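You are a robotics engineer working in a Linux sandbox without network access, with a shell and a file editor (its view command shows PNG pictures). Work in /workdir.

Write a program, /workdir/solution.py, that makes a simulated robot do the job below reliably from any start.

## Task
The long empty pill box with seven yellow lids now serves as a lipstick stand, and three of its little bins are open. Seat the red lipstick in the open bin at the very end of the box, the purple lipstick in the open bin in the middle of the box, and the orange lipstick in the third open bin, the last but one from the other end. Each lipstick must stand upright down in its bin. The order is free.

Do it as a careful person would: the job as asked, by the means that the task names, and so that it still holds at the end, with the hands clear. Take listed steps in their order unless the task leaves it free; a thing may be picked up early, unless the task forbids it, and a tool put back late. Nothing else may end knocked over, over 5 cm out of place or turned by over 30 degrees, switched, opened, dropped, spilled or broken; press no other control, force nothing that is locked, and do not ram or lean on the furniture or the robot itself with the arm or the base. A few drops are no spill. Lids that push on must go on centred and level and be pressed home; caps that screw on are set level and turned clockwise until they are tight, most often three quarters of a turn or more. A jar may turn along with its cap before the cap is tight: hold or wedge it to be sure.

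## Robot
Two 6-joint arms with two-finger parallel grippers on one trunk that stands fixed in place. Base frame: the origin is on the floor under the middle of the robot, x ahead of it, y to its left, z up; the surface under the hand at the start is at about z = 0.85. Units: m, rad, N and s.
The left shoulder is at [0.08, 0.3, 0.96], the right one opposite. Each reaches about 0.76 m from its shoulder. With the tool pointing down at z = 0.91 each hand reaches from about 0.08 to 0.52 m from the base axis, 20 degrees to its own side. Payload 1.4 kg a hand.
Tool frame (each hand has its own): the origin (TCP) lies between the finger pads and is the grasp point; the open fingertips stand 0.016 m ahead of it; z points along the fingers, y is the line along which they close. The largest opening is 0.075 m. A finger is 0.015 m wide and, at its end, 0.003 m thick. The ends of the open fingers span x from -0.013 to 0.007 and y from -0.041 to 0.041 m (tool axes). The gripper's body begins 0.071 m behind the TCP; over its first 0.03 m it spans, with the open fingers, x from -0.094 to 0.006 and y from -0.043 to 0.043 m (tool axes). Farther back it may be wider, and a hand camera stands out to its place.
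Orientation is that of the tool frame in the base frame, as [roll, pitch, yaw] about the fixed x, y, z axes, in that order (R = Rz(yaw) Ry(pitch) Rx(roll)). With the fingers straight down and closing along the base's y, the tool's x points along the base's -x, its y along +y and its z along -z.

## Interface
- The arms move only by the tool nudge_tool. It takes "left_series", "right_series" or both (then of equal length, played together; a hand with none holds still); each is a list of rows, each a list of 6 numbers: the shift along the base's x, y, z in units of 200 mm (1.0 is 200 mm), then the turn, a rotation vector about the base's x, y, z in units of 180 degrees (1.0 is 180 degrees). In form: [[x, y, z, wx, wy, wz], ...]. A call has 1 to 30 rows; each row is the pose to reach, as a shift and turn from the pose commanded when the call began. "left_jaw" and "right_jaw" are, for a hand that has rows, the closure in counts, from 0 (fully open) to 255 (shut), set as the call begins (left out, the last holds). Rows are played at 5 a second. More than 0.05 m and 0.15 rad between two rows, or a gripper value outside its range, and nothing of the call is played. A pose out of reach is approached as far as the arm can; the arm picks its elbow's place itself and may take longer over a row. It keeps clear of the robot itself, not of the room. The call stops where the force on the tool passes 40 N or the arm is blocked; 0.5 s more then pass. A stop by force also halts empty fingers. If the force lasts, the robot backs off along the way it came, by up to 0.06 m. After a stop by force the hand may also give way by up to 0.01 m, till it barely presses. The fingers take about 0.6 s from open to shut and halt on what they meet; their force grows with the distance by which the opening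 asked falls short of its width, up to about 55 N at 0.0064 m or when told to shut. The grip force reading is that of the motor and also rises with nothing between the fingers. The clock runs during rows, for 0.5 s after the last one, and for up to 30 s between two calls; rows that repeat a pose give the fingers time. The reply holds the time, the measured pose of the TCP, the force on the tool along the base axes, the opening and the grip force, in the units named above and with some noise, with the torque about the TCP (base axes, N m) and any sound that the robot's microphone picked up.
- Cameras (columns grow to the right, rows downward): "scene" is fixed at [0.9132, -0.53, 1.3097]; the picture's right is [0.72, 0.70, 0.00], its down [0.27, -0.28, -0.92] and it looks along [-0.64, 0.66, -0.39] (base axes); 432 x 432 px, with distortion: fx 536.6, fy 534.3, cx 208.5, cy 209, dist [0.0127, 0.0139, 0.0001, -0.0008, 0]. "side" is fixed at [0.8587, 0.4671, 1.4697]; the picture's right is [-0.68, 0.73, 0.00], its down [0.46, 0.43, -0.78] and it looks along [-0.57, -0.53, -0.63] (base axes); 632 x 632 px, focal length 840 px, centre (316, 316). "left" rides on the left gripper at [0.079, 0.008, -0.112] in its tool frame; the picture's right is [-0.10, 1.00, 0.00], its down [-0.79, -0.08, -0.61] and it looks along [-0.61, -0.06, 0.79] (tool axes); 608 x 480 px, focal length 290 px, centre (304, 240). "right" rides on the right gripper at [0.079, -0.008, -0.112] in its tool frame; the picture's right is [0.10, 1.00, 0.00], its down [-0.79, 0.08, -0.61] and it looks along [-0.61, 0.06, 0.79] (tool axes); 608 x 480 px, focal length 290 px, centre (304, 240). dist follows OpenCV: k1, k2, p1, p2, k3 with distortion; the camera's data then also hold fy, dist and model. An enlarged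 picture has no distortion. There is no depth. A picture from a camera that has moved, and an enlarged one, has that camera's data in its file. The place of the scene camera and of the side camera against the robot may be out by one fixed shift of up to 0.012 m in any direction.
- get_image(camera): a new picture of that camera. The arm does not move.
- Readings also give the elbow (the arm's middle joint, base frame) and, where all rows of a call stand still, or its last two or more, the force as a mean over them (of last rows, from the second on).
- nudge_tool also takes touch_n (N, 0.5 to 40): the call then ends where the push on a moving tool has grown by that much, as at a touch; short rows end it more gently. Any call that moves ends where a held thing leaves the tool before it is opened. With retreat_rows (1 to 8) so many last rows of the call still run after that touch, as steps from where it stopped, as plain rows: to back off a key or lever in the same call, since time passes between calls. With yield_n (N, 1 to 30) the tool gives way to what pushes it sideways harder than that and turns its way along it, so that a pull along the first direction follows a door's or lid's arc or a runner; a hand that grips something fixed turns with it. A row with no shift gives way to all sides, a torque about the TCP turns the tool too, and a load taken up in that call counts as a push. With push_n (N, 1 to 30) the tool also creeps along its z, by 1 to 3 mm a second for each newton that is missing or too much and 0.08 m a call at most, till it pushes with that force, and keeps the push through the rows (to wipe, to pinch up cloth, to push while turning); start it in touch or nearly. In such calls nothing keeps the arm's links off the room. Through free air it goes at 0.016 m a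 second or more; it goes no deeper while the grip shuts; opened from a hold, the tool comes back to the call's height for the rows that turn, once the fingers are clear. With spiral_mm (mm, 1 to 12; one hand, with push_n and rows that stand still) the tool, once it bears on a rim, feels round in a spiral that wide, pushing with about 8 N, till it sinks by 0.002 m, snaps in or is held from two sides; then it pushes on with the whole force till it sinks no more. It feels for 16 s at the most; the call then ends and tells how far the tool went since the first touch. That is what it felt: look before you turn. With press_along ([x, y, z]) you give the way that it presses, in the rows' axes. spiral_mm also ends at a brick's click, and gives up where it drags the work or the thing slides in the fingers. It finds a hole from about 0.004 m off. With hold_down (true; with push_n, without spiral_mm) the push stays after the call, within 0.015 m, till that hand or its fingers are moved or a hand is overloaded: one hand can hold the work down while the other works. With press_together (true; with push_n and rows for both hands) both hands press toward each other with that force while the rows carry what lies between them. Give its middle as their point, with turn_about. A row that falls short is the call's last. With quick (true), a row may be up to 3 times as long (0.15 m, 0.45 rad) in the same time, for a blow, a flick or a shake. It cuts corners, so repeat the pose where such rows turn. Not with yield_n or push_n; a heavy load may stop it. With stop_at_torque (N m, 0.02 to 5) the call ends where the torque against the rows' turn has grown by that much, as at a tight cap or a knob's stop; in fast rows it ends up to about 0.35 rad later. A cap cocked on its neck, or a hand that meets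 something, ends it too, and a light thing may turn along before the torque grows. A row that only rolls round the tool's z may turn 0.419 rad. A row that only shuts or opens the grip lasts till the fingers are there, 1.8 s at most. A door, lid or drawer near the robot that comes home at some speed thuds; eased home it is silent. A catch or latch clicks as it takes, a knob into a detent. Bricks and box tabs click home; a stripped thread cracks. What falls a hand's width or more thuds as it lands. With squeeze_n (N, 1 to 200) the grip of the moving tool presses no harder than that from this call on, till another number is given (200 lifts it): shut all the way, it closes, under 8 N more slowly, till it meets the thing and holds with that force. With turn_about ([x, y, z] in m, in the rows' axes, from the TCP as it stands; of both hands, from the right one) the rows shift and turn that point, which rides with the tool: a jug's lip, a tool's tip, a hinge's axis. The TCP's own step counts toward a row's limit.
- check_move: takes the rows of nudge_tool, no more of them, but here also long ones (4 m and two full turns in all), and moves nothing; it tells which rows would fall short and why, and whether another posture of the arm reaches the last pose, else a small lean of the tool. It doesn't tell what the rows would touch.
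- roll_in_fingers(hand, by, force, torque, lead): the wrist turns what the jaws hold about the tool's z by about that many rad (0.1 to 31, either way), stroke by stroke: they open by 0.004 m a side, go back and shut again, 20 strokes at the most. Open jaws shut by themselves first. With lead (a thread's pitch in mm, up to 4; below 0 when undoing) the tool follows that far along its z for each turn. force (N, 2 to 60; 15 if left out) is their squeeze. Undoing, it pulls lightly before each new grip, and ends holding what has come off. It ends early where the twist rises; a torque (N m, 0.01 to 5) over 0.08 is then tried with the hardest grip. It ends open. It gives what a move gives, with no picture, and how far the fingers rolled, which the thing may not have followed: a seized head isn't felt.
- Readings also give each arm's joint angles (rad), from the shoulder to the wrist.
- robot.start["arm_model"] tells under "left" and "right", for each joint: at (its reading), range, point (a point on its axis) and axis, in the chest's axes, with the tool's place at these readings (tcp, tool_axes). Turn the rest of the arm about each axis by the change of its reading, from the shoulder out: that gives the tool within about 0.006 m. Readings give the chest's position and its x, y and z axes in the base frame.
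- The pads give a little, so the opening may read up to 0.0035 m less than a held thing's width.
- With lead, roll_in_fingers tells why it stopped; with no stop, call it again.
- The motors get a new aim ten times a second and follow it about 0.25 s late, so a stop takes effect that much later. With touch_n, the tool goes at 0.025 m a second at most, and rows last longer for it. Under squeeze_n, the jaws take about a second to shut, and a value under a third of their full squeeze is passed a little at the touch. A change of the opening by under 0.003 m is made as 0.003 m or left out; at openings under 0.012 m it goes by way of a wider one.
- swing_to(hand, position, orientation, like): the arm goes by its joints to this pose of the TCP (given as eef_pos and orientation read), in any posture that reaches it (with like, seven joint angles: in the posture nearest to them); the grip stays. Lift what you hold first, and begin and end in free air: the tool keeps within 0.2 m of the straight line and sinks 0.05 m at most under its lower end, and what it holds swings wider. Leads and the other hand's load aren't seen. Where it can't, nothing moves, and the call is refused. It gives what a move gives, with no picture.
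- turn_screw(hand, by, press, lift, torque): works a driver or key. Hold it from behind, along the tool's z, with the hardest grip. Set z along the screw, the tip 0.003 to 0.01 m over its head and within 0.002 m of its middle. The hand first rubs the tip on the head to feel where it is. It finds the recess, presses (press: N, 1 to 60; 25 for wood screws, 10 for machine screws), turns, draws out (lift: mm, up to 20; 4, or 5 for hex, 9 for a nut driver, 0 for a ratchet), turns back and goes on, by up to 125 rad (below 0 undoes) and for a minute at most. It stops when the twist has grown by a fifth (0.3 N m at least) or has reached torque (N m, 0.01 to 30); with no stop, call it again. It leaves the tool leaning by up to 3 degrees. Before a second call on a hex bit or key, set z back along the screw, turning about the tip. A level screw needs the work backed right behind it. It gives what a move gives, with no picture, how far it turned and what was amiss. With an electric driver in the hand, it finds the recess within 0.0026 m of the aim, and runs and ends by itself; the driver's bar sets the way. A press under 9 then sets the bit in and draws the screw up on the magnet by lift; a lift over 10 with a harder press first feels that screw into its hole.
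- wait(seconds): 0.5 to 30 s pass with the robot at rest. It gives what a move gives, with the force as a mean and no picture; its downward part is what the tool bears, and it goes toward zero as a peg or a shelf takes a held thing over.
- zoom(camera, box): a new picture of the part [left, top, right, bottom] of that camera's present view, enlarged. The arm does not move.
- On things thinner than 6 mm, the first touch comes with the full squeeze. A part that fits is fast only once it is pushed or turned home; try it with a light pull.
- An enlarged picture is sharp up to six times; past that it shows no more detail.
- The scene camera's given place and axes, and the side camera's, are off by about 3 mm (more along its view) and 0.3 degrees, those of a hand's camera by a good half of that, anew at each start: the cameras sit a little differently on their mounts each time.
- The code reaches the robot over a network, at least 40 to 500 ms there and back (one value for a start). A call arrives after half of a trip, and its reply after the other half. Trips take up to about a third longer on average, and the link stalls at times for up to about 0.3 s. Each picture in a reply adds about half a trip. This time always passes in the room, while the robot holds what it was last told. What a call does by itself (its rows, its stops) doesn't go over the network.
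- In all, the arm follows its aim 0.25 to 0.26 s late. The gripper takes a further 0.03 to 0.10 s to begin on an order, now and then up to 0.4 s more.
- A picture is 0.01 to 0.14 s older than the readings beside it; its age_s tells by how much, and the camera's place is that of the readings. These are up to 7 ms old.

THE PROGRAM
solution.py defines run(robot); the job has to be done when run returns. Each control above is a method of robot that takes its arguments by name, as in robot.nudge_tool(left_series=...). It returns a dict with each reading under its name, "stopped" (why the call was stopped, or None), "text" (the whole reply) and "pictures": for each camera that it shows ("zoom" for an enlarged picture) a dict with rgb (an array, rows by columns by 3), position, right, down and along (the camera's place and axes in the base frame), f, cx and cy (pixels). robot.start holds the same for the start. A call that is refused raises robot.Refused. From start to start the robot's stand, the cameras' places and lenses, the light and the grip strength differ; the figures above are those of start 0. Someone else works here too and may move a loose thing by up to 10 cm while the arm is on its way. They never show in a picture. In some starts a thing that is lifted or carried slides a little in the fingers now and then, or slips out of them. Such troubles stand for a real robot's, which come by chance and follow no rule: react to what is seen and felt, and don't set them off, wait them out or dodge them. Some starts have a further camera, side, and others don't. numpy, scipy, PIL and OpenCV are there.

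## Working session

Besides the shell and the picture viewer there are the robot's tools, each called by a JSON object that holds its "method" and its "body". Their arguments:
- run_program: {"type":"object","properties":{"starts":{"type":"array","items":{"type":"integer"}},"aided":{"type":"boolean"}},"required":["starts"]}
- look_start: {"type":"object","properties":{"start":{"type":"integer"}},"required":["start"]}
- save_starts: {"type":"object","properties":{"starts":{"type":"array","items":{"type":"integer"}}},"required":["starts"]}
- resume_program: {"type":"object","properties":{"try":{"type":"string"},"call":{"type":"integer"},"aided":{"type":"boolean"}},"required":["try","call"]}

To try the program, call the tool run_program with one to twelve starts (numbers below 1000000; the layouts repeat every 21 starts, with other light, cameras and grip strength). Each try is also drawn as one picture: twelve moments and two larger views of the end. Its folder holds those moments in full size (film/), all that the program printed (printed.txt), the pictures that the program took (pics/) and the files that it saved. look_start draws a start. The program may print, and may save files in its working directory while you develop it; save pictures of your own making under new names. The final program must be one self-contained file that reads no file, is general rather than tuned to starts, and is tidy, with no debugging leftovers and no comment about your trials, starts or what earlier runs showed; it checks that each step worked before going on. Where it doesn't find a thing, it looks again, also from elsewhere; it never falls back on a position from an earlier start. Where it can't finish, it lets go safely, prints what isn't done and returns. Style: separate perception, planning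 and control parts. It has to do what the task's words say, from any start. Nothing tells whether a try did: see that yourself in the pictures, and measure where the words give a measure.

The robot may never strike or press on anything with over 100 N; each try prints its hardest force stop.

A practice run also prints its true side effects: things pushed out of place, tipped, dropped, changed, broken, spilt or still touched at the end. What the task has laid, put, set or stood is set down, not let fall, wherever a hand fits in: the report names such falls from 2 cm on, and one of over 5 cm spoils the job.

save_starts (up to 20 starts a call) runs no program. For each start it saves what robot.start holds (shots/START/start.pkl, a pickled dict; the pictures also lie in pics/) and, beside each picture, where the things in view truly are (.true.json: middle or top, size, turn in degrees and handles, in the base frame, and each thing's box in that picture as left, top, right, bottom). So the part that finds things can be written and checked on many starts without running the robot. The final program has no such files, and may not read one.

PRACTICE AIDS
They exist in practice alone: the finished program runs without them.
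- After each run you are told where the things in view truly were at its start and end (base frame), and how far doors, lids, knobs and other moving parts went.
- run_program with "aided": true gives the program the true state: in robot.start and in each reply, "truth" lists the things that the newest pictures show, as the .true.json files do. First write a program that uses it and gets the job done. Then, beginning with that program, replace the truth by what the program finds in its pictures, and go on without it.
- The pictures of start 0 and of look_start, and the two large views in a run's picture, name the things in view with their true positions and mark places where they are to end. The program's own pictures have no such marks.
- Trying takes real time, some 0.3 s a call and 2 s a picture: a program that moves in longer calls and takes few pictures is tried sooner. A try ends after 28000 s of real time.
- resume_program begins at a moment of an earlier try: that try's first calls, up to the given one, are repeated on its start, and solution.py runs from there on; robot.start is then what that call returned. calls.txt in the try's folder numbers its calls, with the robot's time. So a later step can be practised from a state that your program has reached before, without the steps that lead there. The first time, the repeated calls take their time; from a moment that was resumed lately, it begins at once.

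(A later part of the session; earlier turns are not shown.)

View /workdir/view/v.png

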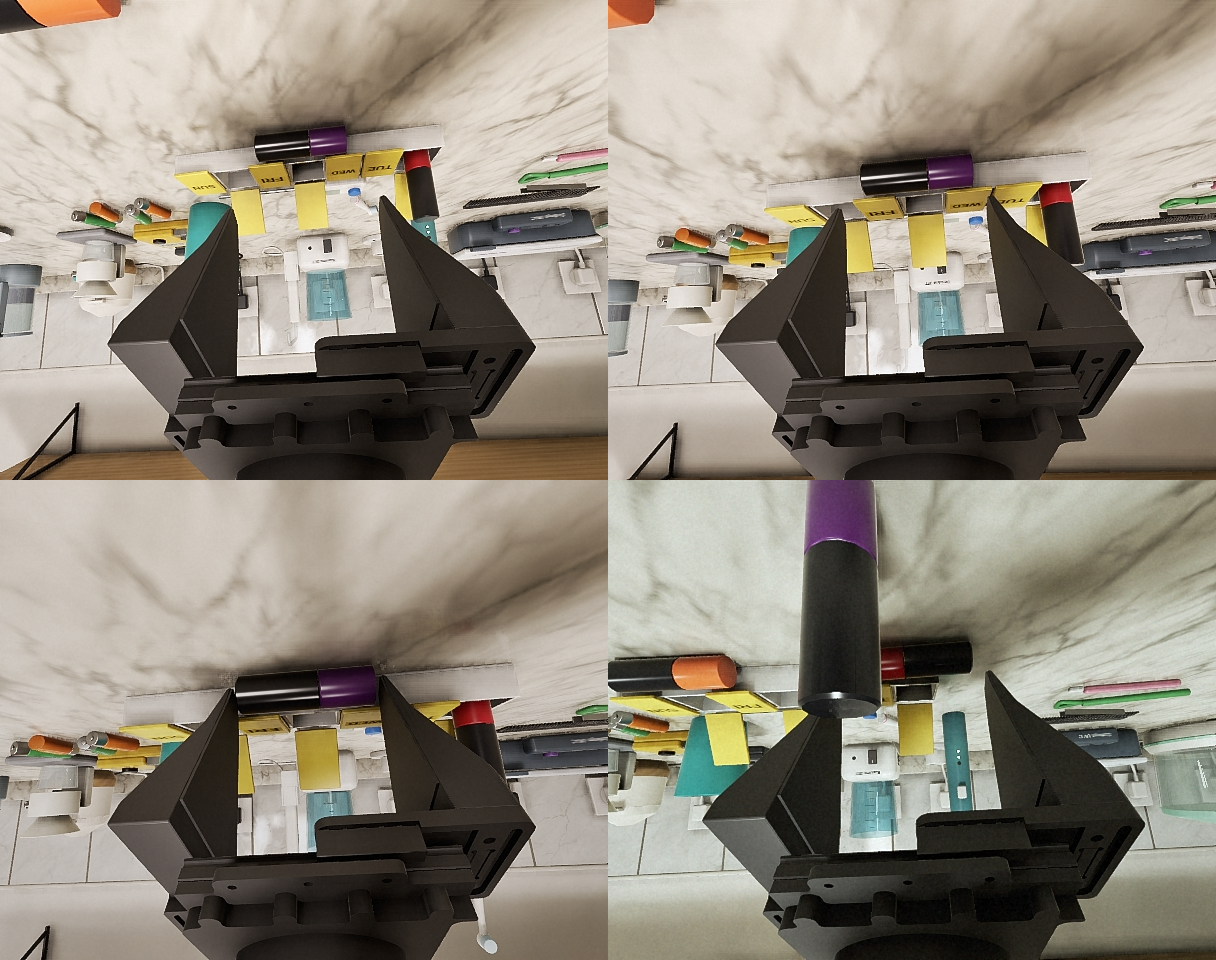

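```bash
cd /workdir; ls dev; wc -l dev/*.py; cat dev/p0_head.py dev/p1_percept.py
```

```text
boxhand2.pkl
build.sh
col.py
common.py
kin0.py
mk.sh
p0_head.py
p1_percept.py
p1_percept_b.py
p2_plan.py
p3_control.py
p4_task.py
replay.py
sm.sh
sol.py
sol_v13.py
t_awk.py
t_box2.py
t_boxfix.py
t_boxhand.py
t_cal.py
t_held.py
t_hist.py
t_hue.py
t_lag.py
t_lag2.py
t_lag3.py
t_lag4.py
t_lag5.py
t_lipcol.py
t_lipfix.py
t_liphand.py
t_lipv.py
t_park.py
t_plan.py
t_plan2.py
t_plan3.py
t_reach.py
t_shape.py
t_v1.py
t_v2.py
t_view.py
wrap.py
x_awk.py
x_drop.py
x_lag.py
    25 dev/col.py
    31 dev/common.py
    31 dev/kin0.py
    87 dev/p0_head.py
   326 dev/p1_percept.py
   255 dev/p1_percept_b.py
   233 dev/p2_plan.py
   143 dev/p3_control.py
   276 dev/p4_task.py
    26 dev/replay.py
  1320 dev/sol.py
  1294 dev/sol_v13.py
    14 dev/t_awk.py
    31 dev/t_box2.py
    11 dev/t_boxfix.py
    21 dev/t_boxhand.py
    43 dev/t_cal.py
    25 dev/t_held.py
    30 dev/t_hist.py
    21 dev/t_hue.py
    18 dev/t_lag.py
    18 dev/t_lag2.py
    20 dev/t_lag3.py
    26 dev/t_lag4.py
    13 dev/t_lag5.py
    31 dev/t_lipcol.py
    18 dev/t_lipfix.py
    36 dev/t_liphand.py
    21 dev/t_lipv.py
     6 dev/t_park.py
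    20 dev/t_plan.py
    12 dev/t_plan2.py
    38 dev/t_plan3.py
    51 dev/t_reach.py
    15 dev/t_shape.py
     5 dev/t_v1.py
    23 dev/t_v2.py
    16 dev/t_view.py
    54 dev/wrap.py
    33 dev/x_awk.py
    20 dev/x_drop.py
    11 dev/x_lag.py
  4748 total
"""Seat three lipsticks upright in the three open bins of the yellow-lidded pill box.

Perception fits models of the box and the lipsticks to single pictures.  Planning picks an arm
and hand poses that are in reach and clear of things.  Control steers by what the hand's own
camera sees, because the hand lies some way off its readings.
"""
from dataclasses import dataclass
from itertools import combinations, product

import cv2
import numpy as np
from scipy.spatial.transform import Rotation

UP = np.array([0.0, 0.0, 1.0])
TABLE_Z = 0.85

# The lipstick, measured from its foot: a coloured base under a black cap.
RADIUS, SEAM, LENGTH = 0.0104, 0.028, 0.070

# The box in its own frame: x across it toward the hinges, y along it, z up from the counter.
BOX_HALF = np.array([0.020, 0.112])
BIN_PITCH, BIN_FLOOR, BIN_HALF = 0.03175, 0.003, np.array([0.018, 0.0147])
HINGE, LID_OPEN = np.array([0.020, 0.0, 0.0213]), np.radians(115)
LID_SPAN, LID_WIDTH, LID_THICKNESS, LID_TOP = (-0.0457, -0.001), 0.0291, 0.0025, 0.0232

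# Each lipstick's bin, counted from the middle toward the end whose last bin is open.
BIN_OF = {"red": 3, "purple": 0, "orange": -2}


def unit(v):
    return v / np.linalg.norm(v, axis=-1, keepdims=True)


def turn(rotation_vector):
    return Rotation.from_rotvec(rotation_vector).as_matrix()


def turn_of(matrix):
    return Rotation.from_matrix(matrix).as_rotvec()


def turn_between(a, b):
    """The shortest rotation that takes direction a to direction b."""
    axis = np.cross(a, b)
    size = np.linalg.norm(axis)
    return turn(axis / size * np.arctan2(size, a @ b)) if size > 1e-9 else np.eye(3)


def angle_between(a, b):
    return np.degrees(np.arccos(np.clip(a @ b, -1, 1)))


def heading(angle):
    return np.array([np.cos(angle), np.sin(angle), 0.0])


@dataclass(frozen=True)
class Pose:
    """A rigid placement: R holds the axes as columns, p the origin."""
    R: np.ndarray
    p: np.ndarray

    def __matmul__(self, other):
        return Pose(self.R @ other.R, self.R @ other.p + self.p)

    def __call__(self, points):
        return np.asarray(points) @ self.R.T + self.p

    def inverse(self):
        return Pose(self.R.T, -self.R.T @ self.p)

    def shifted(self, by):
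        return Pose(self.R, self.p + by)

    def redirected(self, axis, origin):
        """The nearest pose that has this z and this origin."""
        return Pose(turn_between(self.z, axis) @ self.R, np.asarray(origin, float))

    @property
    def z(self):
        return self.R[:, 2]


def pose_along(axis, origin):
    """A pose whose z is the given axis and whose y is level."""
    y = unit(np.cross(UP, axis + [1e-9, 0, 0]))
    return Pose(np.column_stack([np.cross(y, axis), y, axis]), np.asarray(origin, float))
# ----------------------------------------------------------------------------------------------
# Perception
# ----------------------------------------------------------------------------------------------

def ramp(value, low, high):
    return np.clip((value - low) / (high - low), 0, 1)


def white_gains(rgb):
    """Channel gains that make the pale, nearly grey parts of a picture neutral."""
    pixels = rgb[::4, ::4].reshape(-1, 3).astype(np.float32)
    top = pixels.max(axis=1)
    pale = (top > np.median(top)) & (top < 250) & (pixels.min(axis=1) > 0.6 * top)
    if pale.sum() < 200:
        return np.ones(3, np.float32)
    white = np.median(pixels[pale], axis=0)
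    return white[1] / white


def colour_maps(rgb):
    """For each colour that matters, how surely each pixel has it (0 to 1)."""
    smooth = cv2.GaussianBlur(rgb, (0, 0), 0.7)
    hue, saturation, value = cv2.split(cv2.cvtColor(smooth, cv2.COLOR_RGB2HSV))
    chroma = saturation * value

    def hue_in(low, high, soft):
        off = np.abs((hue - (low + high) / 2 + 180) % 360 - 180)
        return ramp((high - low) / 2 - off, -soft, soft)

    return {
        "yellow": hue_in(34, 85, 3) * ramp(chroma, 0.09, 0.16),
        "red": hue_in(-22, 9.5, 2) * ramp(saturation, 0.3, 0.45) * ramp(chroma, 0.05, 0.1),
        "orange": hue_in(9.5, 25, 2) * ramp(saturation, 0.3, 0.45) * ramp(chroma, 0.1, 0.16),
        "purple": hue_in(262, 332, 5) * ramp(saturation, 0.1, 0.22) * ramp(chroma, 0.025, 0.05),
        "black": ramp(-value, -0.36, -0.22) * ramp(-chroma, -0.11, -0.06),
        "dull": ramp(-value, -0.55, -0.35) * ramp(-chroma, -0.13, -0.08),
        "dark": -np.log(np.maximum(value, 0) + 0.1),
    }


class View:
    """A picture with its colours sorted, and the pinhole camera that took it."""

    def __init__(self, picture, gains=None):
        self.f = float(picture["f"])
        self.centre = np.array([picture["cx"], picture["cy"]], float) - 0.5
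        rgb = np.asarray(picture["rgb"])
        if picture.get("dist") is not None:
            def matrix(fy):
                return np.array([[self.f, 0, self.centre[0]], [0, fy, self.centre[1]], [0, 0, 1]])
            rgb = cv2.undistort(rgb, matrix(picture.get("fy", self.f)),
                                np.asarray(picture["dist"], float), None, matrix(self.f))
        self.gains = white_gains(rgb) if gains is None else gains
        self.rgb = (rgb * (self.gains / 255)).astype(np.float32)
        self.size = np.array(rgb.shape[1::-1])
        self.colours = colour_maps(self.rgb)
        axes = np.column_stack([picture["right"], picture["down"], picture["along"]])
        self.camera = Pose(Rotation.from_matrix(axes).as_matrix(), np.array(picture["position"], float))

    def depth(self, points):
        return (np.asarray(points) - self.camera.p) @ self.camera.z

    def project(self, points):
        local = (np.asarray(points) - self.camera.p) @ self.camera.R
        return local[..., :2] / np.maximum(local[..., 2:], 1e-3) * self.f + self.centre

    def rays(self, pixels):
        """Directions through the pixels, scaled to unit depth."""
        flat = (np.asarray(pixels, float) - self.centre) / self.f
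        return np.concatenate([flat, np.ones_like(flat[..., :1])], axis=-1) @ self.camera.R.T

    def at_height(self, pixels, z):
        rays = self.rays(pixels)
        return self.camera.p + rays * (z - self.camera.p[2]) / np.minimum(rays[..., 2:], -1e-6)

    def contains(self, pixels, margin=0):
        return np.all((pixels >= margin) & (pixels <= self.size - 1 - margin), axis=-1)

    def lookup(self, colour, pixels):
        """The colour's map at the nearest pixels; zero outside the picture."""
        index = np.clip(np.rint(pixels), 0, self.size - 1).astype(int)
        return self.colours[colour][index[..., 1], index[..., 0]] * self.contains(pixels)


def outline(view, corners, spacing):
    """Points along the outline of a convex body, with outward normals in the picture."""
    pixels = view.project(corners)
    ring = cv2.convexHull(pixels.astype(np.float32), returnPoints=False).ravel()
    points, normals = [np.zeros((0, 3))], [np.zeros((0, 2))]
    for a, b in zip(ring, np.roll(ring, -1)):
        edge = pixels[b] - pixels[a]
        length = np.linalg.norm(edge)
        count = min(int(length / spacing + 0.7), 40)
        if count:
            share = (np.arange(count)[:, None] + 0.5) / count
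            normal = np.array([edge[1], -edge[0]]) / length
            normal *= np.sign(normal @ (pixels[a] - pixels.mean(axis=0)))
            points.append(corners[a] + share * (corners[b] - corners[a]))
            normals.append(np.tile(normal, (count, 1)))
    return np.concatenate(points), np.concatenate(normals)


def paint(view, bodies):
    """The mask of the pixels that convex bodies cover."""
    mask = np.zeros(view.size[::-1], np.uint8)
    for corners in bodies:
        if view.depth(corners).min() > 0.02:
            hull = cv2.convexHull(view.project(corners).astype(np.float32))
            cv2.fillConvexPoly(mask, np.rint(hull * 16).astype(np.int32), 1, shift=4)
    return mask.astype(bool)


def find_edges(view, colour, pixels, normals, reach):
    """How far along each normal the colour ends (pixels), and whether such an end is there."""
    def along(image, offsets):
        grid = (pixels[:, None] + offsets[..., None] * normals[:, None]).astype(np.float32)
        return cv2.remap(image, grid[..., 0], grid[..., 1], cv2.INTER_LINEAR,
                         borderMode=cv2.BORDER_REPLICATE)

    offsets = np.arange(-reach - 3, reach + 4, dtype=float)
    member = along(view.colours[colour], offsets[None])
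    sums = member[:, :-2] + member[:, 1:-1] + member[:, 2:]
    drop = (sums[:, :-4] - sums[:, 4:]) / 3
    best = np.argmax(drop - 0.25 * np.abs(offsets[3:-3]) / reach, axis=1)
    found = drop[np.arange(len(best)), best] > 0.45
    edge = offsets[3:-3][best]
    window = np.linspace(-2.5, 2.5, 11)
    for _ in range(2):
        profile = along(view.rgb, edge[:, None] + window)
        inner, outer = profile[:, :1], profile[:, -1:]
        contrast = ((inner - outer) ** 2).sum(axis=2) + 1e-6
        inside = np.clip(((profile - outer) * (inner - outer)).sum(axis=2) / contrast, 0, 1)
        edge = edge + np.clip(0.5 * (inside.sum(axis=1) - 0.5) - 2.5, -1.2, 1.2)
    return edge, found & view.contains(pixels + edge[:, None] * normals, 3)


def fit_outline(view, model, guess, stiffness, reaches):
    """Move a model until its outline lies on the picture's colour edges.

    model(pose) lists (colour, points, normals).  stiffness (6 x 6, inverse covariance of shift
    and turn) ties the pose to the guess.  Returns the pose and the share of edges that agree.
    """
    pose, swell, agree = guess, 0.0, 0.0
    for reach in reaches:
        slopes, gaps, tried = [], [], 0
        for colour, points, normals in model(pose):
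            pixels = view.project(points)
            seen = view.contains(pixels, 3) & (view.depth(points) > 0.02)
            if not seen.any():
                continue
            points, normals, pixels = points[seen], normals[seen], pixels[seen]
            edge, found = find_edges(view, colour, pixels, normals, reach)
            lean = -((pixels - view.centre) * normals).sum(axis=1, keepdims=True) / view.f
            pull = np.hstack([normals, lean]) @ view.camera.R.T * view.f / view.depth(points)[:, None]
            slope = np.hstack([pull, np.cross(points - pose.p, pull), np.ones((len(pull), 1))])
            slopes.append(slope[found])
            gaps.append(edge[found] - swell)
            tried += len(found)
        if sum(map(len, gaps)) < 8:
            return pose, 0.0
        slope, gap = np.concatenate(slopes), np.concatenate(gaps)
        tie = np.zeros((7, 7))
        tie[:6, :6], tie[6, 6] = stiffness, 20.0
        strayed = np.r_[pose.p - guess.p, turn_of(pose.R @ guess.R.T), swell]
        step = np.zeros(7)
        for scale in np.geomspace(reach, max(reach / 6, 0.6), 5):
            weight = 1 / (1 + ((gap - slope @ step) / scale) ** 2) ** 2 / max(scale, 1.0) ** 2
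            step = np.linalg.solve(slope.T @ (slope * weight[:, None]) + tie,
                                   slope.T @ (gap * weight) - tie @ strayed)
        pose = Pose(turn(step[3:6]) @ pose.R, pose.p + step[:3])
        swell += step[6]
        agree = (np.abs(gap - slope @ step) < 1.5).sum() / tried
    return pose, agree


def stiffness_of(shift, angle, axes=np.eye(3)):
    """Inverse covariance from the play along (m) and about (degrees) the given axes."""
    matrix = np.zeros((6, 6))
    matrix[:3, :3] = axes @ np.diag(1 / np.square(shift * np.ones(3))) @ axes.T
    matrix[3:, 3:] = axes @ np.diag(1 / np.square(np.radians(angle) * np.ones(3))) @ axes.T
    return matrix


def best_apart(scores, places, count, apart):
    """Indices of the best scores whose places lie apart from each other."""
    chosen, scores = [], np.array(scores, float)
    while len(chosen) < count and np.isfinite(scores).any():
        chosen.append(int(np.argmax(scores)))
        scores[np.linalg.norm(places - places[chosen[-1]], axis=1) < apart] = -np.inf
    return chosen


def in_workspace(points):
    return (points[..., 0] > 0.2) & (points[..., 0] < 0.9) & (np.abs(points[..., 1]) < 0.55)


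@dataclass(frozen=True)
class Box:
    """The pill box; way (+1 or -1) tells toward which end of its y the last bin is open."""
    pose: Pose
    way: int

    def seat(self, colour):
        """The pose of a lipstick that stands in the middle of this colour's bin."""
        return Pose(self.pose.R, self.pose([0.0, self.way * BIN_OF[colour] * BIN_PITCH, BIN_FLOOR]))

    def covers(self, point):
        return np.all(np.abs(self.pose.inverse()(point)[:2]) < BOX_HALF)

    def hinge(self, index, is_open):
        """The frame of a lid: at its hinge, with the box's axes while it is shut."""
        place = HINGE + [0, self.way * index * BIN_PITCH, 0]
        return self.pose @ Pose(turn([0, LID_OPEN * is_open, 0]), place)

    def lids(self, swell=0.0):
        top = LID_TOP - HINGE[2]
        corners = list(product((LID_SPAN[0] - swell, LID_SPAN[1] + swell),
                               (-LID_WIDTH / 2 - swell, LID_WIDTH / 2 + swell),
                               (top - LID_THICKNESS - swell, top + swell)))
        return [self.hinge(i, i in BIN_OF.values())(corners) for i in range(-3, 4)]

    def probes(self):
        """Points that should look yellow, and points that mostly should not."""
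        face = list(product((-0.039, -0.007), (-0.009, 0.009), (0.002,)))
        yes = [self.hinge(i, i in BIN_OF.values())(face) for i in range(-3, 4)]
        no = [self.hinge(i, i not in BIN_OF.values())([(-0.036, 0, 0), (-0.022, 0, 0)])
              for i in range(-3, 4)]
        no += [self.hinge(i, False)([(-0.058, 0, 0)]) for i in range(-3, 4)]
        no += [self.hinge(i, False)([(-0.023, 0, 0)]) for i in (-4, 4)]
        return np.concatenate(yes), np.concatenate(no)

    def hides(self, view, points):
        """Which points lie down in a bin, out of the camera's sight."""
        local, eye = self.pose.inverse()(points), self.pose.inverse()(view.camera.p)
        rim = LID_TOP + 0.001
        within = np.all(np.abs(local[:, :2]) < BOX_HALF, axis=1) & (local[:, 2] < rim)
        share = (rim - local[:, 2:]) / np.maximum(eye[2] - local[:, 2:], 1e-6)
        crossing = local + share * (eye - local)
        crossing[:, 1] -= np.rint(local[:, 1] / BIN_PITCH) * BIN_PITCH
        return within & np.any(np.abs(crossing[:, :2]) > BIN_HALF, axis=1)


def in_front(view):
    """Pixels that show the hand or a lipstick, which may stand before what is sought."""
    return np.maximum.reduce([view.colours[name] for name in ("black", *BIN_OF)]) > 0.4


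def box_match(view, box):
    """How well the lids explain the yellow around them (0 to 1)."""
    lids, yellow = paint(view, box.lids()), view.colours["yellow"] > 0.5
    hit = (lids & yellow).sum()
    missed = (lids & ~yellow & ~in_front(view)).sum()
    extra = (paint(view, box.lids(swell=0.008)) & yellow & ~lids).sum()
    shown = sum(view.lookup("yellow", view.project(box.probes()[0])).reshape(7, 4).max(axis=1) > 0.5)
    return hit / max(hit + missed + extra, 1) * min(shown / 4, 1)


def fit_box(view, box, stiffness):
    """Refine a guess of the box; returns it with its match."""
    blocked = cv2.dilate(in_front(view).astype(np.uint8), np.ones((3, 3), np.uint8)).astype(bool)

    def model(pose):
        lids = [lid for lid in Box(pose, box.way).lids() if view.depth(lid).min() > 0.03]
        if not lids:
            return []
        points, normals = map(np.concatenate, zip(*(outline(view, lid, 3.0) for lid in lids)))
        taken = paint(view, lids) | blocked
        free = np.ones(len(points), bool)
        for offset in (2.0, 4.0):
            beyond = np.clip(np.rint(view.project(points) + offset * normals), 0, view.size - 1)
            free &= ~taken[beyond[:, 1].astype(int), beyond[:, 0].astype(int)]
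        return [("yellow", points[free], normals[free])]

    lid_pixels = LID_WIDTH * view.f / max(view.depth(box.pose.p), 0.1)
    widest = int(np.clip(0.3 * lid_pixels, 5, 20))
    reaches = [widest, widest, widest, (widest + 3) // 2, (widest + 3) // 2, 4, 3, 3]
    box = Box(fit_outline(view, model, box.pose, stiffness, reaches)[0], box.way)
    return box, box_match(view, box)


def guess_boxes(view, heights, ways):
    """Likely level placements of the box, with the counter at any of these heights."""
    rows, columns = np.nonzero(view.colours["yellow"][::2, ::2] > 0.7)
    yaws = np.radians(np.arange(0, 360, 5))
    turns = turn(yaws[:, None] * UP)
    guesses, scores = [], []
    for z in heights:
        spots = view.at_height(2.0 * np.column_stack([columns, rows]), z + LID_TOP)
        cells, votes = np.unique(np.rint(spots[in_workspace(spots), :2] / 0.008), axis=0,
                                 return_counts=True)
        spots = 0.008 * cells[np.argsort(-votes)[:500]]
        spots = np.column_stack([spots, np.full(len(spots), z)])
        for way, shut_lid in product(ways, (1, -1)):
            yes, no = Box(Pose(np.eye(3), np.zeros(3)), way).probes()
            anchor = np.array([HINGE[0] + np.mean(LID_SPAN), way * shut_lid * BIN_PITCH, 0])
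            for R in turns if len(spots) else ():
                origins = spots - R @ anchor
                score = (view.lookup("yellow", view.project(origins[:, None] + yes @ R.T)).mean(axis=1)
                         - view.lookup("yellow", view.project(origins[:, None] + no @ R.T)).mean(axis=1))
                guesses.append(Box(Pose(R, origins[np.argmax(score)]), way))
                scores.append(score.max())
    if not guesses:
        return []
    places = np.array([np.r_[g.pose.p, 0.08 * g.pose.R[:2, 0], g.way] for g in guesses])
    return [guesses[i] for i in best_apart(scores, places, 8, 0.014)]


def find_box(view, play, expected=None):
    """The box in this view, or None; play is the doubt in the camera's tilt (degrees)."""
    stiffness = stiffness_of(0.05, [play, play, 20])
    best, to_beat = None, 0.7
    if expected is not None:
        box, match = fit_box(view, expected, stiffness)
        if match > 0.8:
            return box
        if match > to_beat:
            best, to_beat = box, match + 0.05
    heights = np.array([0, -0.015, 0.015, -0.03, 0.03]) if play > 1 else np.zeros(1)
    for guess in guess_boxes(view, TABLE_Z + heights, (1, -1) if expected is None else (expected.way,)):
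        box, match = fit_box(view, guess, stiffness)
        if match > to_beat:
            best, to_beat = box, match
        if match > 0.88:
            break
    return best
```

```bash
cd /workdir; cat dev/p1_percept_b.py
```

```text
def ring(radius, height, count=24):
    angles = np.arange(count) * 2 * np.pi / count
    return np.column_stack([radius * np.cos(angles), radius * np.sin(angles), np.full(count, height)])


def tube(low, high, radius=RADIUS):
    return np.vstack([ring(radius, low), ring(radius, high)])


def lipstick_outline(view, colour, pose, box, gripped_at):
    """The edges of a lipstick whose foot is at the pose's origin and whose cap is along its z."""
    if view.depth(pose(tube(0, LENGTH))).min() < 0.03:
        return []
    pixel_radius = RADIUS * view.f / view.depth(pose.p)
    points, normals = outline(view, pose(tube(0, LENGTH)), np.clip(pixel_radius / 10, 1.0, 4.0))
    height = (points - pose.p) @ pose.z
    seam = pose(ring(RADIUS, SEAM, 48))
    outward = unit(seam - pose([0, 0, SEAM]))
    facing = (outward * unit(view.camera.p - seam)).sum(axis=1) > 0.3
    seam, outward = seam[facing], outward[facing]
    tangent = unit(view.project(seam + 1e-4 * np.cross(pose.z, outward)) - view.project(seam))
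    across = tangent[:, ::-1] * [1, -1]
    toward_cap = view.project(seam + 1e-3 * pose.z) - view.project(seam)
    across *= np.sign((across * toward_cap).sum(axis=1, keepdims=True))
    bare = np.ones(len(points), bool) if box is None else ~box.hides(view, points)
    if gripped_at is not None:
        bare &= (np.abs(height - gripped_at) > 0.02) | (height > LENGTH - 1e-4)
    base, cap = bare & (height < SEAM - 0.002), bare & (height > SEAM + 0.002)
    return [(colour, points[base], normals[base]), (colour, seam, across),
            ("dark", points[cap], normals[cap])]


def lipstick_match(view, colour, pose, box):
    """How well a lipstick there explains the picture (0 to 1)."""
    if view.depth(pose(tube(-0.008, LENGTH))).min() < 0.03:
        return 0.0
    blur = 1.5 * view.depth(pose.p) / view.f + 0.0005
    angles, heights = np.meshgrid(np.arange(24) * np.pi / 12, np.arange(0.001, LENGTH, 0.002))
    outward = np.column_stack([np.cos(angles).ravel(), np.sin(angles).ravel(), np.zeros(angles.size)])
    heights = heights.ravel()
    points = pose(RADIUS * outward + heights[:, None] * UP)
    facing = ((outward @ pose.R.T) * unit(view.camera.p - points)).sum(axis=1)
    pixels = view.project(points)
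    shown = (facing > 0.6 * facing.max()) & view.contains(pixels)
    if box is not None:
        shown &= ~box.hides(view, points - blur * UP)
    base = shown & (heights > blur) & (heights < SEAM - blur)
    cap = shown & (heights > SEAM + blur) & (heights < LENGTH - blur)
    if base.sum() < 6 or cap.sum() < 20:
        return 0.0
    patch = view.colours[colour] > 0.5
    own = (patch & paint(view, [pose(tube(-blur, SEAM + blur, RADIUS + blur))])).sum()
    near = (patch & paint(view, [pose(tube(-0.008, SEAM + 0.008, RADIUS + 0.008))])).sum()
    coloured = (view.lookup(colour, pixels[base]) > 0.4).mean()
    capped = (view.lookup("dull", pixels[cap]) > 0.4).mean()
    sight = unit(pose.p - view.camera.p)
    onward = unit(pose.z - sight * (sight @ pose.z))
    end = pose([0, 0, LENGTH]) + (RADIUS * abs(sight @ pose.z) + blur + 0.001) * onward
    runs_on = (view.lookup("dull", view.project(end + np.outer([0, 0.002, 0.004], onward))) > 0.4).mean()
    return min(coloured / 0.9, 1) * min(capped / 0.8, 1) * (1 - 0.2 * runs_on) * own / max(near, 1)


def fit_lipstick(view, colour, guess, stiffness, box, gripped_at=None):
    """Refine a guess of a lipstick; returns its pose and how well that fits (0 to 1)."""
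    widest = int(np.clip(0.8 * RADIUS * view.f / max(view.depth(guess.p), 0.05), 4, 40))
    reaches = [widest, widest, widest, (widest + 3) // 2, (widest + 9) // 4, 3, 3]
    pose, agree = fit_outline(view, lambda at: lipstick_outline(view, colour, at, box, gripped_at),
                              guess, stiffness, reaches)
    return guess.redirected(pose.z, pose.p), lipstick_match(view, colour, pose, box) * np.sqrt(agree)


def clarity(view, pose):
    """How plainly a lipstick shows its colours (0.25 to 1): seen end-on, its side mirrors the room."""
    sight = unit(pose([0, 0, SEAM]) - view.camera.p)
    return np.interp(np.linalg.norm(np.cross(sight, pose.z)), (0.25, 0.7), (0.25, 1))


def blobs(view, colour):
    """Middle and area of each patch of a colour."""
    mask = cv2.morphologyEx((view.colours[colour] > 0.5).astype(np.uint8), cv2.MORPH_CLOSE,
                            np.ones((3, 3), np.uint8))
    _, _, stats, middles = cv2.connectedComponentsWithStats(mask)
    return [blob for blob in zip(middles[1:], stats[1:, cv2.CC_STAT_AREA]) if blob[1] >= 12]


def directions(tilts, count):
    """Unit vectors at these tilts from the vertical (degrees), evenly spread in heading."""
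    return np.array([np.sin(tilt) * heading(angle) + np.cos(tilt) * UP for tilt in np.radians(tilts)
                     for angle in np.arange(count) * 2 * np.pi / count])


def guess_lipsticks(view, colour, axes, heights, count):
    """Likely poses with one of these axes and the middle of the base at one of these heights."""
    middles = []
    for (pixel, area), z in product(blobs(view, colour), heights):
        middle = view.at_height(pixel, TABLE_Z + z)
        if in_workspace(middle) and 6e-5 < area * (view.depth(middle) / view.f) ** 2 < 13e-4:
            middles.append(middle)
    if not middles:
        return []
    middles, axes = np.repeat(middles, len(axes), axis=0), np.tile(axes, (len(middles), 1))
    sight = unit(middles - view.camera.p)
    aside = unit(np.cross(axes, sight) + 1e-9)
    onward = np.cross(sight, aside)

    def share(name, along, offsets=(0.0,)):
        return np.mean([view.lookup(name, view.project(middles + a * axes + offset))
                        for a in along for offset in offsets], axis=0)

    beside = (0.016 * aside, -0.016 * aside)
    scores = (share(colour, (-0.008, 0, 0.008)) + share("dull", (0.026, 0.036, 0.046, 0.054))
              - share(colour, (0,), beside) - 0.4 * share("dull", (0.03, 0.05), beside)
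              - 0.2 * share("dull", (LENGTH - SEAM / 2,), (0.014 * onward,)))
    chosen = best_apart(scores, np.hstack([middles, 0.03 * axes]), count, 0.015)
    return [pose_along(axes[i], middles[i] - axes[i] * SEAM / 2) for i in chosen if scores[i] > 0.7]


def find_lipstick(view, colour, box, play, expected=None):
    """A lipstick's pose and its fit, or None and 0; play is the doubt in the camera's tilt (degrees).

    The plainest explanation that fits is taken: as expected, seated, standing, lying or leaning.
    """
    resting = stiffness_of([0.05, 0.05, 0.0005 * play ** 2], [play, play, 30])
    free = stiffness_of([0.05, 0.05, 0.008], 20)
    seats = [box.seat(name) for name in BIN_OF] if box is not None else []
    explanations = [
        (resting, lambda: [seat for seat in seats if view.lookup(
            colour, view.project(seat(ring(RADIUS / 2, SEAM - 0.004)))).max() > 0.5]),
        (resting, lambda: guess_lipsticks(view, colour, UP[None], [SEAM / 2], 2)),
        (resting, lambda: guess_lipsticks(view, colour, directions([90], 24), [RADIUS], 3)),
        (free, lambda: guess_lipsticks(view, colour, directions([15, 35, 55, 75, 90, 110], 16),
                                       [0.018, 0.034], 4)),
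    ]
    best, best_fit = None, 0.0
    if expected is not None:
        pose, fit = fit_lipstick(view, colour, settled(expected, box), resting, box)
        if fit > 0.55 * clarity(view, pose):
            best, best_fit = pose, min(fit / clarity(view, pose), 1)
    for stiffness, guesses in explanations:
        if best_fit > 0.85:
            break
        to_beat = max(0.55, best_fit + 0.08)
        for guess in guesses():
            pose, fit = fit_lipstick(view, colour, guess, stiffness, box)
            if fit > to_beat:
                best, best_fit, to_beat = pose, fit, fit
    return best, best_fit


def find_held(view, colour, expected, tool, box):
    """The pose of a lipstick in the fingers, where it may have slid or swung; None if it is not seen."""
    swings = range(-2, 3) if clarity(view, expected) > 0.5 else [0]
    best, to_beat = None, 0.55
    for slide, swing in sorted(product(range(-3, 3), swings), key=np.linalg.norm):
        R = turn(0.25 * swing * tool.R[:, 1])
        guess = Pose(R, tool.p - R @ tool.p) @ expected.shifted(0.008 * slide * expected.z)
        stiffness = stiffness_of([0.002, 0.002, 0.02], 3, guess.R)
        pose, fit = fit_lipstick(view, colour, guess, stiffness, box, (tool.p - guess.p) @ guess.z)
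        if fit > to_beat:
            best, to_beat = pose, fit + 0.03
        if fit > 0.82:
            break
    return best


def triangulate(sightings):
    """The pose that agrees best with sightings (eye, pose, fit), and their support: about 1 for each."""
    def ends(pose):
        return pose([[0, 0, 0], [0, 0, LENGTH]])[..., None]

    def support(pose):
        misses = np.linalg.norm((across @ (ends(pose) - seen))[..., 0], axis=2).max(axis=1)
        return sum(fit / (1 + (miss / 0.006) ** 2) for (_, _, fit), miss in zip(sightings, misses))

    if not sightings:
        return None, 0.0
    seen = np.array([ends(pose) for _, pose, _ in sightings])
    rays = unit(seen[..., 0] - np.array([eye for eye, _, _ in sightings])[:, None])
    across = np.eye(3) - 0.99 * rays[..., None] * rays[..., None, :]
    poses = [pose for _, pose, _ in sightings]
    for pair in map(list, combinations(range(len(sightings)), 2)):
        foot, top = np.linalg.solve(across[pair].sum(axis=0), (across @ seen)[pair].sum(axis=0))[..., 0]
        poses.append(pose_along(unit(top - foot), (foot + top - LENGTH * unit(top - foot)) / 2))
    best = max(poses, key=support)
    return best, support(best)


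def settled(pose, box):
    """The pose made exact where it is nearly upright in a bin or on the counter, or nearly lying there."""
    tilt = angle_between(pose.z, UP)
    in_box = box is not None and box.covers(pose.p)
    floor = TABLE_Z + BIN_FLOOR * in_box
    if tilt < 9 and abs(pose.p[2] - floor) < 0.009:
        return pose.redirected(UP, [*pose.p[:2], floor])
    if abs(tilt - 90) < 9 and abs(pose([0, 0, LENGTH / 2])[2] - TABLE_Z - RADIUS) < 0.009:
        return pose.redirected(unit(pose.z * [1, 1, 0]), [*pose.p[:2], TABLE_Z + RADIUS])
    return pose


def shows_whole(view, pose, shape):
    """Whether a lipstick lies wholly in the picture, clear of the spheres of a shape."""
    pixels = view.project(pose(tube(0, LENGTH, RADIUS + 0.002)))
    shape = shape[view.depth(shape[:, :3]) > 0.03]
    widths = (shape[:, 3] + 0.005) * view.f / view.depth(shape[:, :3])
    gaps = np.linalg.norm(pixels[:, None] - view.project(shape[:, :3]), axis=2)
    return view.contains(pixels, 3).all() and np.all(gaps > widths)


def levelling(box, pivot):
    """The correction, turning about pivot, that puts a box as it was seen level on the counter."""
    R = turn_between(box.pose.z, UP)
    turned = Pose(R, pivot - R @ pivot)
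    return turned.shifted((TABLE_Z - turned(box.pose.p)[2]) * UP)


class Scene:
    """What is known of the box, of the lipsticks at rest and of free spots on the counter."""

    def __init__(self):
        self.box, self.lipsticks, self.spots = None, {}, []

    def move_box(self, box):
        """Take in a new sighting of the box; what stands in it goes along."""
        for colour, pose in self.lipsticks.items():
            if self.box is not None and self.box.covers(pose.p):
                self.lipsticks[colour] = box.pose @ self.box.pose.inverse() @ pose
        self.box = box

    def note(self, colour, pose):
        """Take in where a lipstick rests; None if that is not known."""
        self.lipsticks.pop(colour, None)
        if pose is not None:
            self.lipsticks[colour] = settled(pose, self.box)

    def is_seated(self, colour):
        if colour not in self.lipsticks or self.box is None:
            return False
        off = self.box.seat(colour).inverse() @ self.lipsticks[colour]
        return np.all(np.abs(off.p) < [0.015, 0.010, 0.001]) and angle_between(off.z, UP) < 1

    def farthest(self):
        """How far ahead the known things reach."""
        corners = [] if self.box is None else list(np.concatenate(self.box.lids()))
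        return max((point[0] for point in corners + [pose.p for pose in self.lipsticks.values()]), default=0.55)

    def note_spots(self):
        """Where lipsticks stand on the counter, and just beside, there is room to set one down."""
        for pose in self.lipsticks.values():
            if np.allclose([pose.z[2], pose.p[2]], [1, TABLE_Z]):
                for nearer, aside in product((0, 0.035), (0, -0.06, 0.06)):
                    spot = pose.p + [-nearer, aside, 0]
                    if all(np.linalg.norm(spot - other) > 0.03 for other in self.spots):
                        self.spots.append(spot)
```

```bash
cd /workdir; cat dev/p2_plan.py
```

```text
# ----------------------------------------------------------------------------------------------
# Planning
# ----------------------------------------------------------------------------------------------

GRIP_HEIGHT = 0.052  # on the cap, so that the fingers stay well above the lids
FULL, WIDE, NARROW = 0.075, 0.050, 0.034  # openings of the fingers
HOVER = 0.044  # of a carried lipstick over where it rests
STANDOFF = 0.10  # the hand comes in and backs out this far along its fingers
JOINT_RESERVE = np.array([0.06, 0.06, 0.4, 0.06, 0.06, 0.06])  # rad kept from each joint's stops


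class Kinematics:
    """An arm's joints, from the robot's own description; works on many postures at once."""

    def __init__(self, model, chest):
        used = np.linalg.norm(model["axis"], axis=1) > 0.5
        self.rest = np.array(model["at"])[used]
        self.low, self.high = np.array(model["range"])[used].T + [JOINT_RESERVE, -JOINT_RESERVE]
        self.axes = unit(np.array(model["axis"])[used]) @ chest.R.T
        self.points = chest(np.array(model["point"])[used])
        tool_axes = Rotation.from_matrix(np.transpose(model["tool_axes"])).as_matrix()
        self.tool = chest @ Pose(tool_axes, np.array(model["tcp"]))

    def forward(self, postures):
        """Tool axes, tool places and Jacobians for rows of joint angles."""
        R, p = np.tile(np.eye(3), (len(postures), 1, 1)), np.zeros((len(postures), 3))
        axes, points = [], []
        for axis, point, angles in zip(self.axes, self.points, (postures - self.rest).T):
            axes.append(R @ axis)
            points.append(R @ point + p)
            R = R @ turn(angles[:, None] * axis)
            p = points[-1] - R @ point
        tcp = R @ self.tool.p + p
        columns = [np.hstack([np.cross(a, tcp - c), a]) for a, c in zip(axes, points)]
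        return R @ self.tool.R, tcp, np.stack(columns, axis=2)

    def poses(self, postures):
        R, p, _ = self.forward(np.atleast_2d(postures))
        return [Pose(*placement) for placement in zip(R, p)]

    def solve(self, poses):
        """Joint angles for each pose, or as near as they come, and their room (rad; -1 if out of reach)."""
        goal_R, goal_p = np.array([pose.R for pose in poses]), np.array([pose.p for pose in poses])
        postures = np.tile(self.rest, (len(poses), 1))
        weights = np.array([1, 1, 1, 0.2, 0.2, 0.2])
        for damping in np.geomspace(3e-3, 1e-6, 24):
            R, p, jacobian = self.forward(postures)
            error = np.hstack([goal_p - p, turn_of(goal_R @ R.transpose(0, 2, 1))]) * weights
            if np.abs(error).max() < 1e-6:
                break
            jacobian = jacobian * weights[:, None]
            pull = (error[:, None] @ jacobian)[:, 0]
            jacobian = jacobian * np.where(pull < 0, postures > self.low, postures < self.high)[:, None]
            across = jacobian.transpose(0, 2, 1)
            step = np.linalg.solve(across @ jacobian + damping * np.eye(6), across @ error[..., None])
            postures = np.clip(postures + np.clip(step[..., 0], -0.4, 0.4), self.low, self.high)
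        room = np.minimum(postures - self.low, self.high - postures).min(axis=1)
        return postures, np.where(np.linalg.norm(error, axis=1) < 5e-4, room, -1.0)


def hand_shape(opening, grip=None):
    """Spheres (x, y, z, radius in the tool frame) that fill the hand, its camera and what it grips."""
    finger = ((0.0145, -0.006, 0.001, 0.003), (0.008, -0.011, 0.005, 0.004),
              (-0.005, -0.017, 0.004, 0.007), (-0.025, -0.030, 0.001, 0.012),
              (-0.045, -0.047, -0.002, 0.018), (-0.060, -0.080, -0.005, 0.024))
    spheres = [(x, side * (opening + thickness) / 2, z, thickness / 2) for z, low, high, thickness in finger
               for x in np.linspace(low, high, 3) for side in (1, -1)]
    spheres += [(x, y, -0.086, 0.016) for x in np.linspace(-0.08, -0.008, 4) for y in (-0.028, 0, 0.028)]
    spheres += [(-0.045, 0, z, 0.036) for z in np.linspace(-0.12, -0.24, 5)] + [(-0.083, 0, -0.11, 0.02)]
    spheres += [(x, 0, -0.13, 0.008) for x in np.linspace(0, 0.07, 6)] + [(0.085, 0, -0.122, 0.025)]
    return np.array(spheres + ([] if grip is None else list(lipstick_shape(grip.inverse()))))


def lipstick_shape(pose):
    middles = pose(np.linspace(RADIUS, LENGTH - RADIUS, 5)[:, None] * UP)
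    return np.column_stack([middles, np.full(len(middles), RADIUS + 0.002)])


def obstacles(scene, but):
    """The box and all lipsticks but one as rounded blocks: (pose, low corner, high corner, radius)."""
    blocks = [(pose, [0, 0, 0.005], [0, 0, LENGTH - 0.005], RADIUS)
              for colour, pose in scene.lipsticks.items() if colour != but]
    if scene.box is not None:
        blocks.append((scene.box.pose, [HINGE[0] + LID_SPAN[0], -BOX_HALF[1], 0], [*BOX_HALF, LID_TOP], 0))
        blocks += [(scene.box.hinge(index, True), [LID_SPAN[0], -LID_WIDTH / 2, -0.001],
                    [0, LID_WIDTH / 2, 0.002], 0) for index in BIN_OF.values()]
    return blocks


def clearances(scene, poses, shape, but):
    """How far each sphere, at each pose, stays above the counter and from all things but one lipstick."""
    R, p = np.array([pose.R for pose in poses]), np.array([pose.p for pose in poses])
    points = shape[:, :3] @ R.transpose(0, 2, 1) + p[:, None]
    heights = points[..., 2] - TABLE_Z
    # What lies behind the box and the lipsticks is not surveyed, so the hand keeps out of there.
    gaps = np.maximum(scene.farthest() + 0.04 - points[..., 0], heights - 0.22)
    for pose, low, high, radius in obstacles(scene, but):
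        local = pose.inverse()(points)
        gaps = np.minimum(gaps, np.linalg.norm(local - np.clip(local, low, high), axis=-1) - radius)
    return heights - shape[:, 3], gaps - shape[:, 3]


def grip_at(lean, depth, height=GRIP_HEIGHT):
    """The tool's pose in a lipstick's frame, with the fingers on its sides.

    The fingers lean this far (degrees) from the way down the lipstick; a positive lean has the
    camera on the foot's side.  The TCP stops short of the lipstick's axis by depth.
    """
    return Pose(turn([0, np.radians(180 - lean), 0]), np.array([-np.sign(lean) * depth, 0, height]))


def grips_for(pose):
    """Lists of grips with their opening: by the cap, else lower down, else end to end."""
    depth = 0.0 if angle_between(pose.z, UP) < 30 else 0.009
    for height, opening in ((GRIP_HEIGHT, WIDE), (GRIP_HEIGHT, NARROW), (0.035, NARROW), (0.018, NARROW)):
        yield [grip_at(lean, depth, height) for lean in range(-140, 141, 5)], opening
    across = turn([[np.pi / 2, 0, 0], [-np.pi / 2, 0, 0]])
    yield [Pose(R, LENGTH / 2 * UP - R @ [-0.006, 0, 0.016]) for R in across], FULL


def spun(pose, step=10):
    """The pose in all its turns about its own z."""
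    return [Pose(pose.R @ R, pose.p) for R in turn(np.radians(np.arange(0, 360, step))[:, None] * UP)]


def backed(tool, distance):
    return tool.shifted(-distance * tool.z)


@dataclass
class Reach:
    """One way for a hand to hold a lipstick that is at rest."""
    hand: "Hand"
    resting: Pose
    grip: Pose
    opening: float
    score: float


def reaches(scene, hand, colour, restings, grip, opening):
    """The ways to hold a lipstick at any of these poses with this grip, the best first."""
    if not restings:
        return []
    tools = [resting @ grip for resting in restings]
    swept = np.vstack([hand_shape(opening) - [0, 0, back, 0] for back in (0, 0.025, 0.05)])
    above, apart = clearances(scene, tools, swept, colour)
    fingertips = swept[:, 3] < 0.004
    above, apart = np.where(fingertips, 8 * above, above).min(axis=1), apart.min(axis=1)
    clear = np.flatnonzero((above > 0.005) & (apart > 0.002))
    if not len(clear):
        return []
    tools = [tools[i] for i in clear]
    postures, room = hand.solve(tools + [backed(tool, STANDOFF) for tool in tools]
                                + [tool.shifted(HOVER * UP) for tool in tools])
    room = room.reshape(3, -1).min(axis=0)
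    wrist_bend = np.square(postures[:len(tools), -2:] - [np.pi / 2, 0]).sum(axis=1)
    askew = np.array([1 - (tool.R[:, 1] @ scene.box.pose.R[:, 1]) ** 2 for tool in tools])
    steep = np.array([(tool.z[2] + 0.7) ** 2 for tool in tools])
    scores = (1.5 * ramp(room, 0, 0.5) + ramp(above[clear], 0, 0.025) + ramp(apart[clear], 0, 0.015)
              - 0.15 * wrist_bend - 0.2 * askew - steep)
    return [Reach(hand, restings[clear[k]], grip, opening, scores[k])
            for k in np.argsort(-scores) if room[k] > 0.02]


def destinations(scene, hands, colour):
    """Lists of poses to put a lipstick: in its bin, else standing, else lying handy for standing it up."""
    def roomy(poses):
        shape = lipstick_shape(pose_along(UP, np.zeros(3)))
        return [pose for pose in poses if clearances(scene, [pose], shape, colour)[1].min() > 0.025]

    seat = scene.box.seat(colour)
    taken = any(np.linalg.norm(lipstick_shape(pose)[:, :2] - seat.p[:2], axis=1).min() < 0.02
                for other, pose in scene.lipsticks.items() if other != colour)
    yield [] if taken else spun(seat)
    yield [turned for pose in roomy(pose_along(UP, spot) for spot in scene.spots) for turned in spun(pose, 15)]
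    lying = roomy(pose_along(axis, spot + RADIUS * UP - axis * LENGTH / 2)
                  for spot in scene.spots for axis in directions([90], 24))
    lying = [spun(pose, 180)[1] for pose in lying]
    handy = [reach.resting for hand in hands
             for reach in reaches(scene, hand, colour, lying, grip_at(-50, 0.009), WIDE)]
    yield [turned for pose in handy for turned in spun(pose, 45)]


def plan_pick(scene, hands, colour):
    """How to take a lipstick so that it can be put at the best destination; None if there is no way."""
    pose = pose_along(scene.lipsticks[colour].z, scene.lipsticks[colour].p)
    for grips, opening in grips_for(pose):
        picks = [found[0] for hand, grip in product(hands, grips)
                 if (found := reaches(scene, hand, colour, spun(pose), grip, opening))]
        for restings in destinations(scene, hands, colour) if picks else ():
            pairs = [(pick.score + puts[0].score, pick) for pick in picks
                     if (puts := reaches(scene, pick.hand, colour, restings, pick.grip, opening))]
            if pairs:
                return max(pairs, key=lambda pair: pair[0])[1]
    return None


def plan_put(scene, hands, hand, colour, grip):
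    """Where and how to put the lipstick that a hand holds; None if there is no way."""
    by_ends = abs(grip.R[2, 1]) > 0.7
    for restings in destinations(scene, hands, colour):
        for opening in (FULL,) if by_ends else (WIDE, NARROW):
            if puts := reaches(scene, hand, colour, restings, grip, opening):
                return puts[0]
    return None


def plan_path(scene, hand, goal, shape):
    """Poses that take a shape on the hand to the goal, rising no more than it takes to pass clear."""
    def gap(poses):
        return min(each.min() for each in clearances(scene, poses, shape, None))

    ends = [hand.pose, goal]
    wanted = min(0.02, gap(ends) - 0.003)
    best, best_gap = None, -np.inf
    for level in TABLE_Z + np.array([0, 0.11, 0.14, 0.18, 0.23]):
        raised = [pose.shifted(max(level - pose.p[2], 0) * UP) for pose in ends]
        corners = hand.solve([ends[0], *raised, ends[1]])[0]
        path = hand.poses(np.vstack([np.linspace(a, b, 2 + int(np.abs(b - a).max() / 0.06))[1:]
                                     for a, b in zip(corners, corners[1:])]))
        if gap(path) > best_gap:
            best, best_gap = path, gap(path)
        if best_gap > wanted:
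            break
    return best


def facing(target, lean, azimuth, distance):
    """The tool's pose when it points at a target from some distance, its camera underneath."""
    R = turn(np.radians(azimuth) * UP) @ turn([0, np.radians(180 - lean), 0])
    return backed(Pose(R, np.asarray(target, float)), distance)
```

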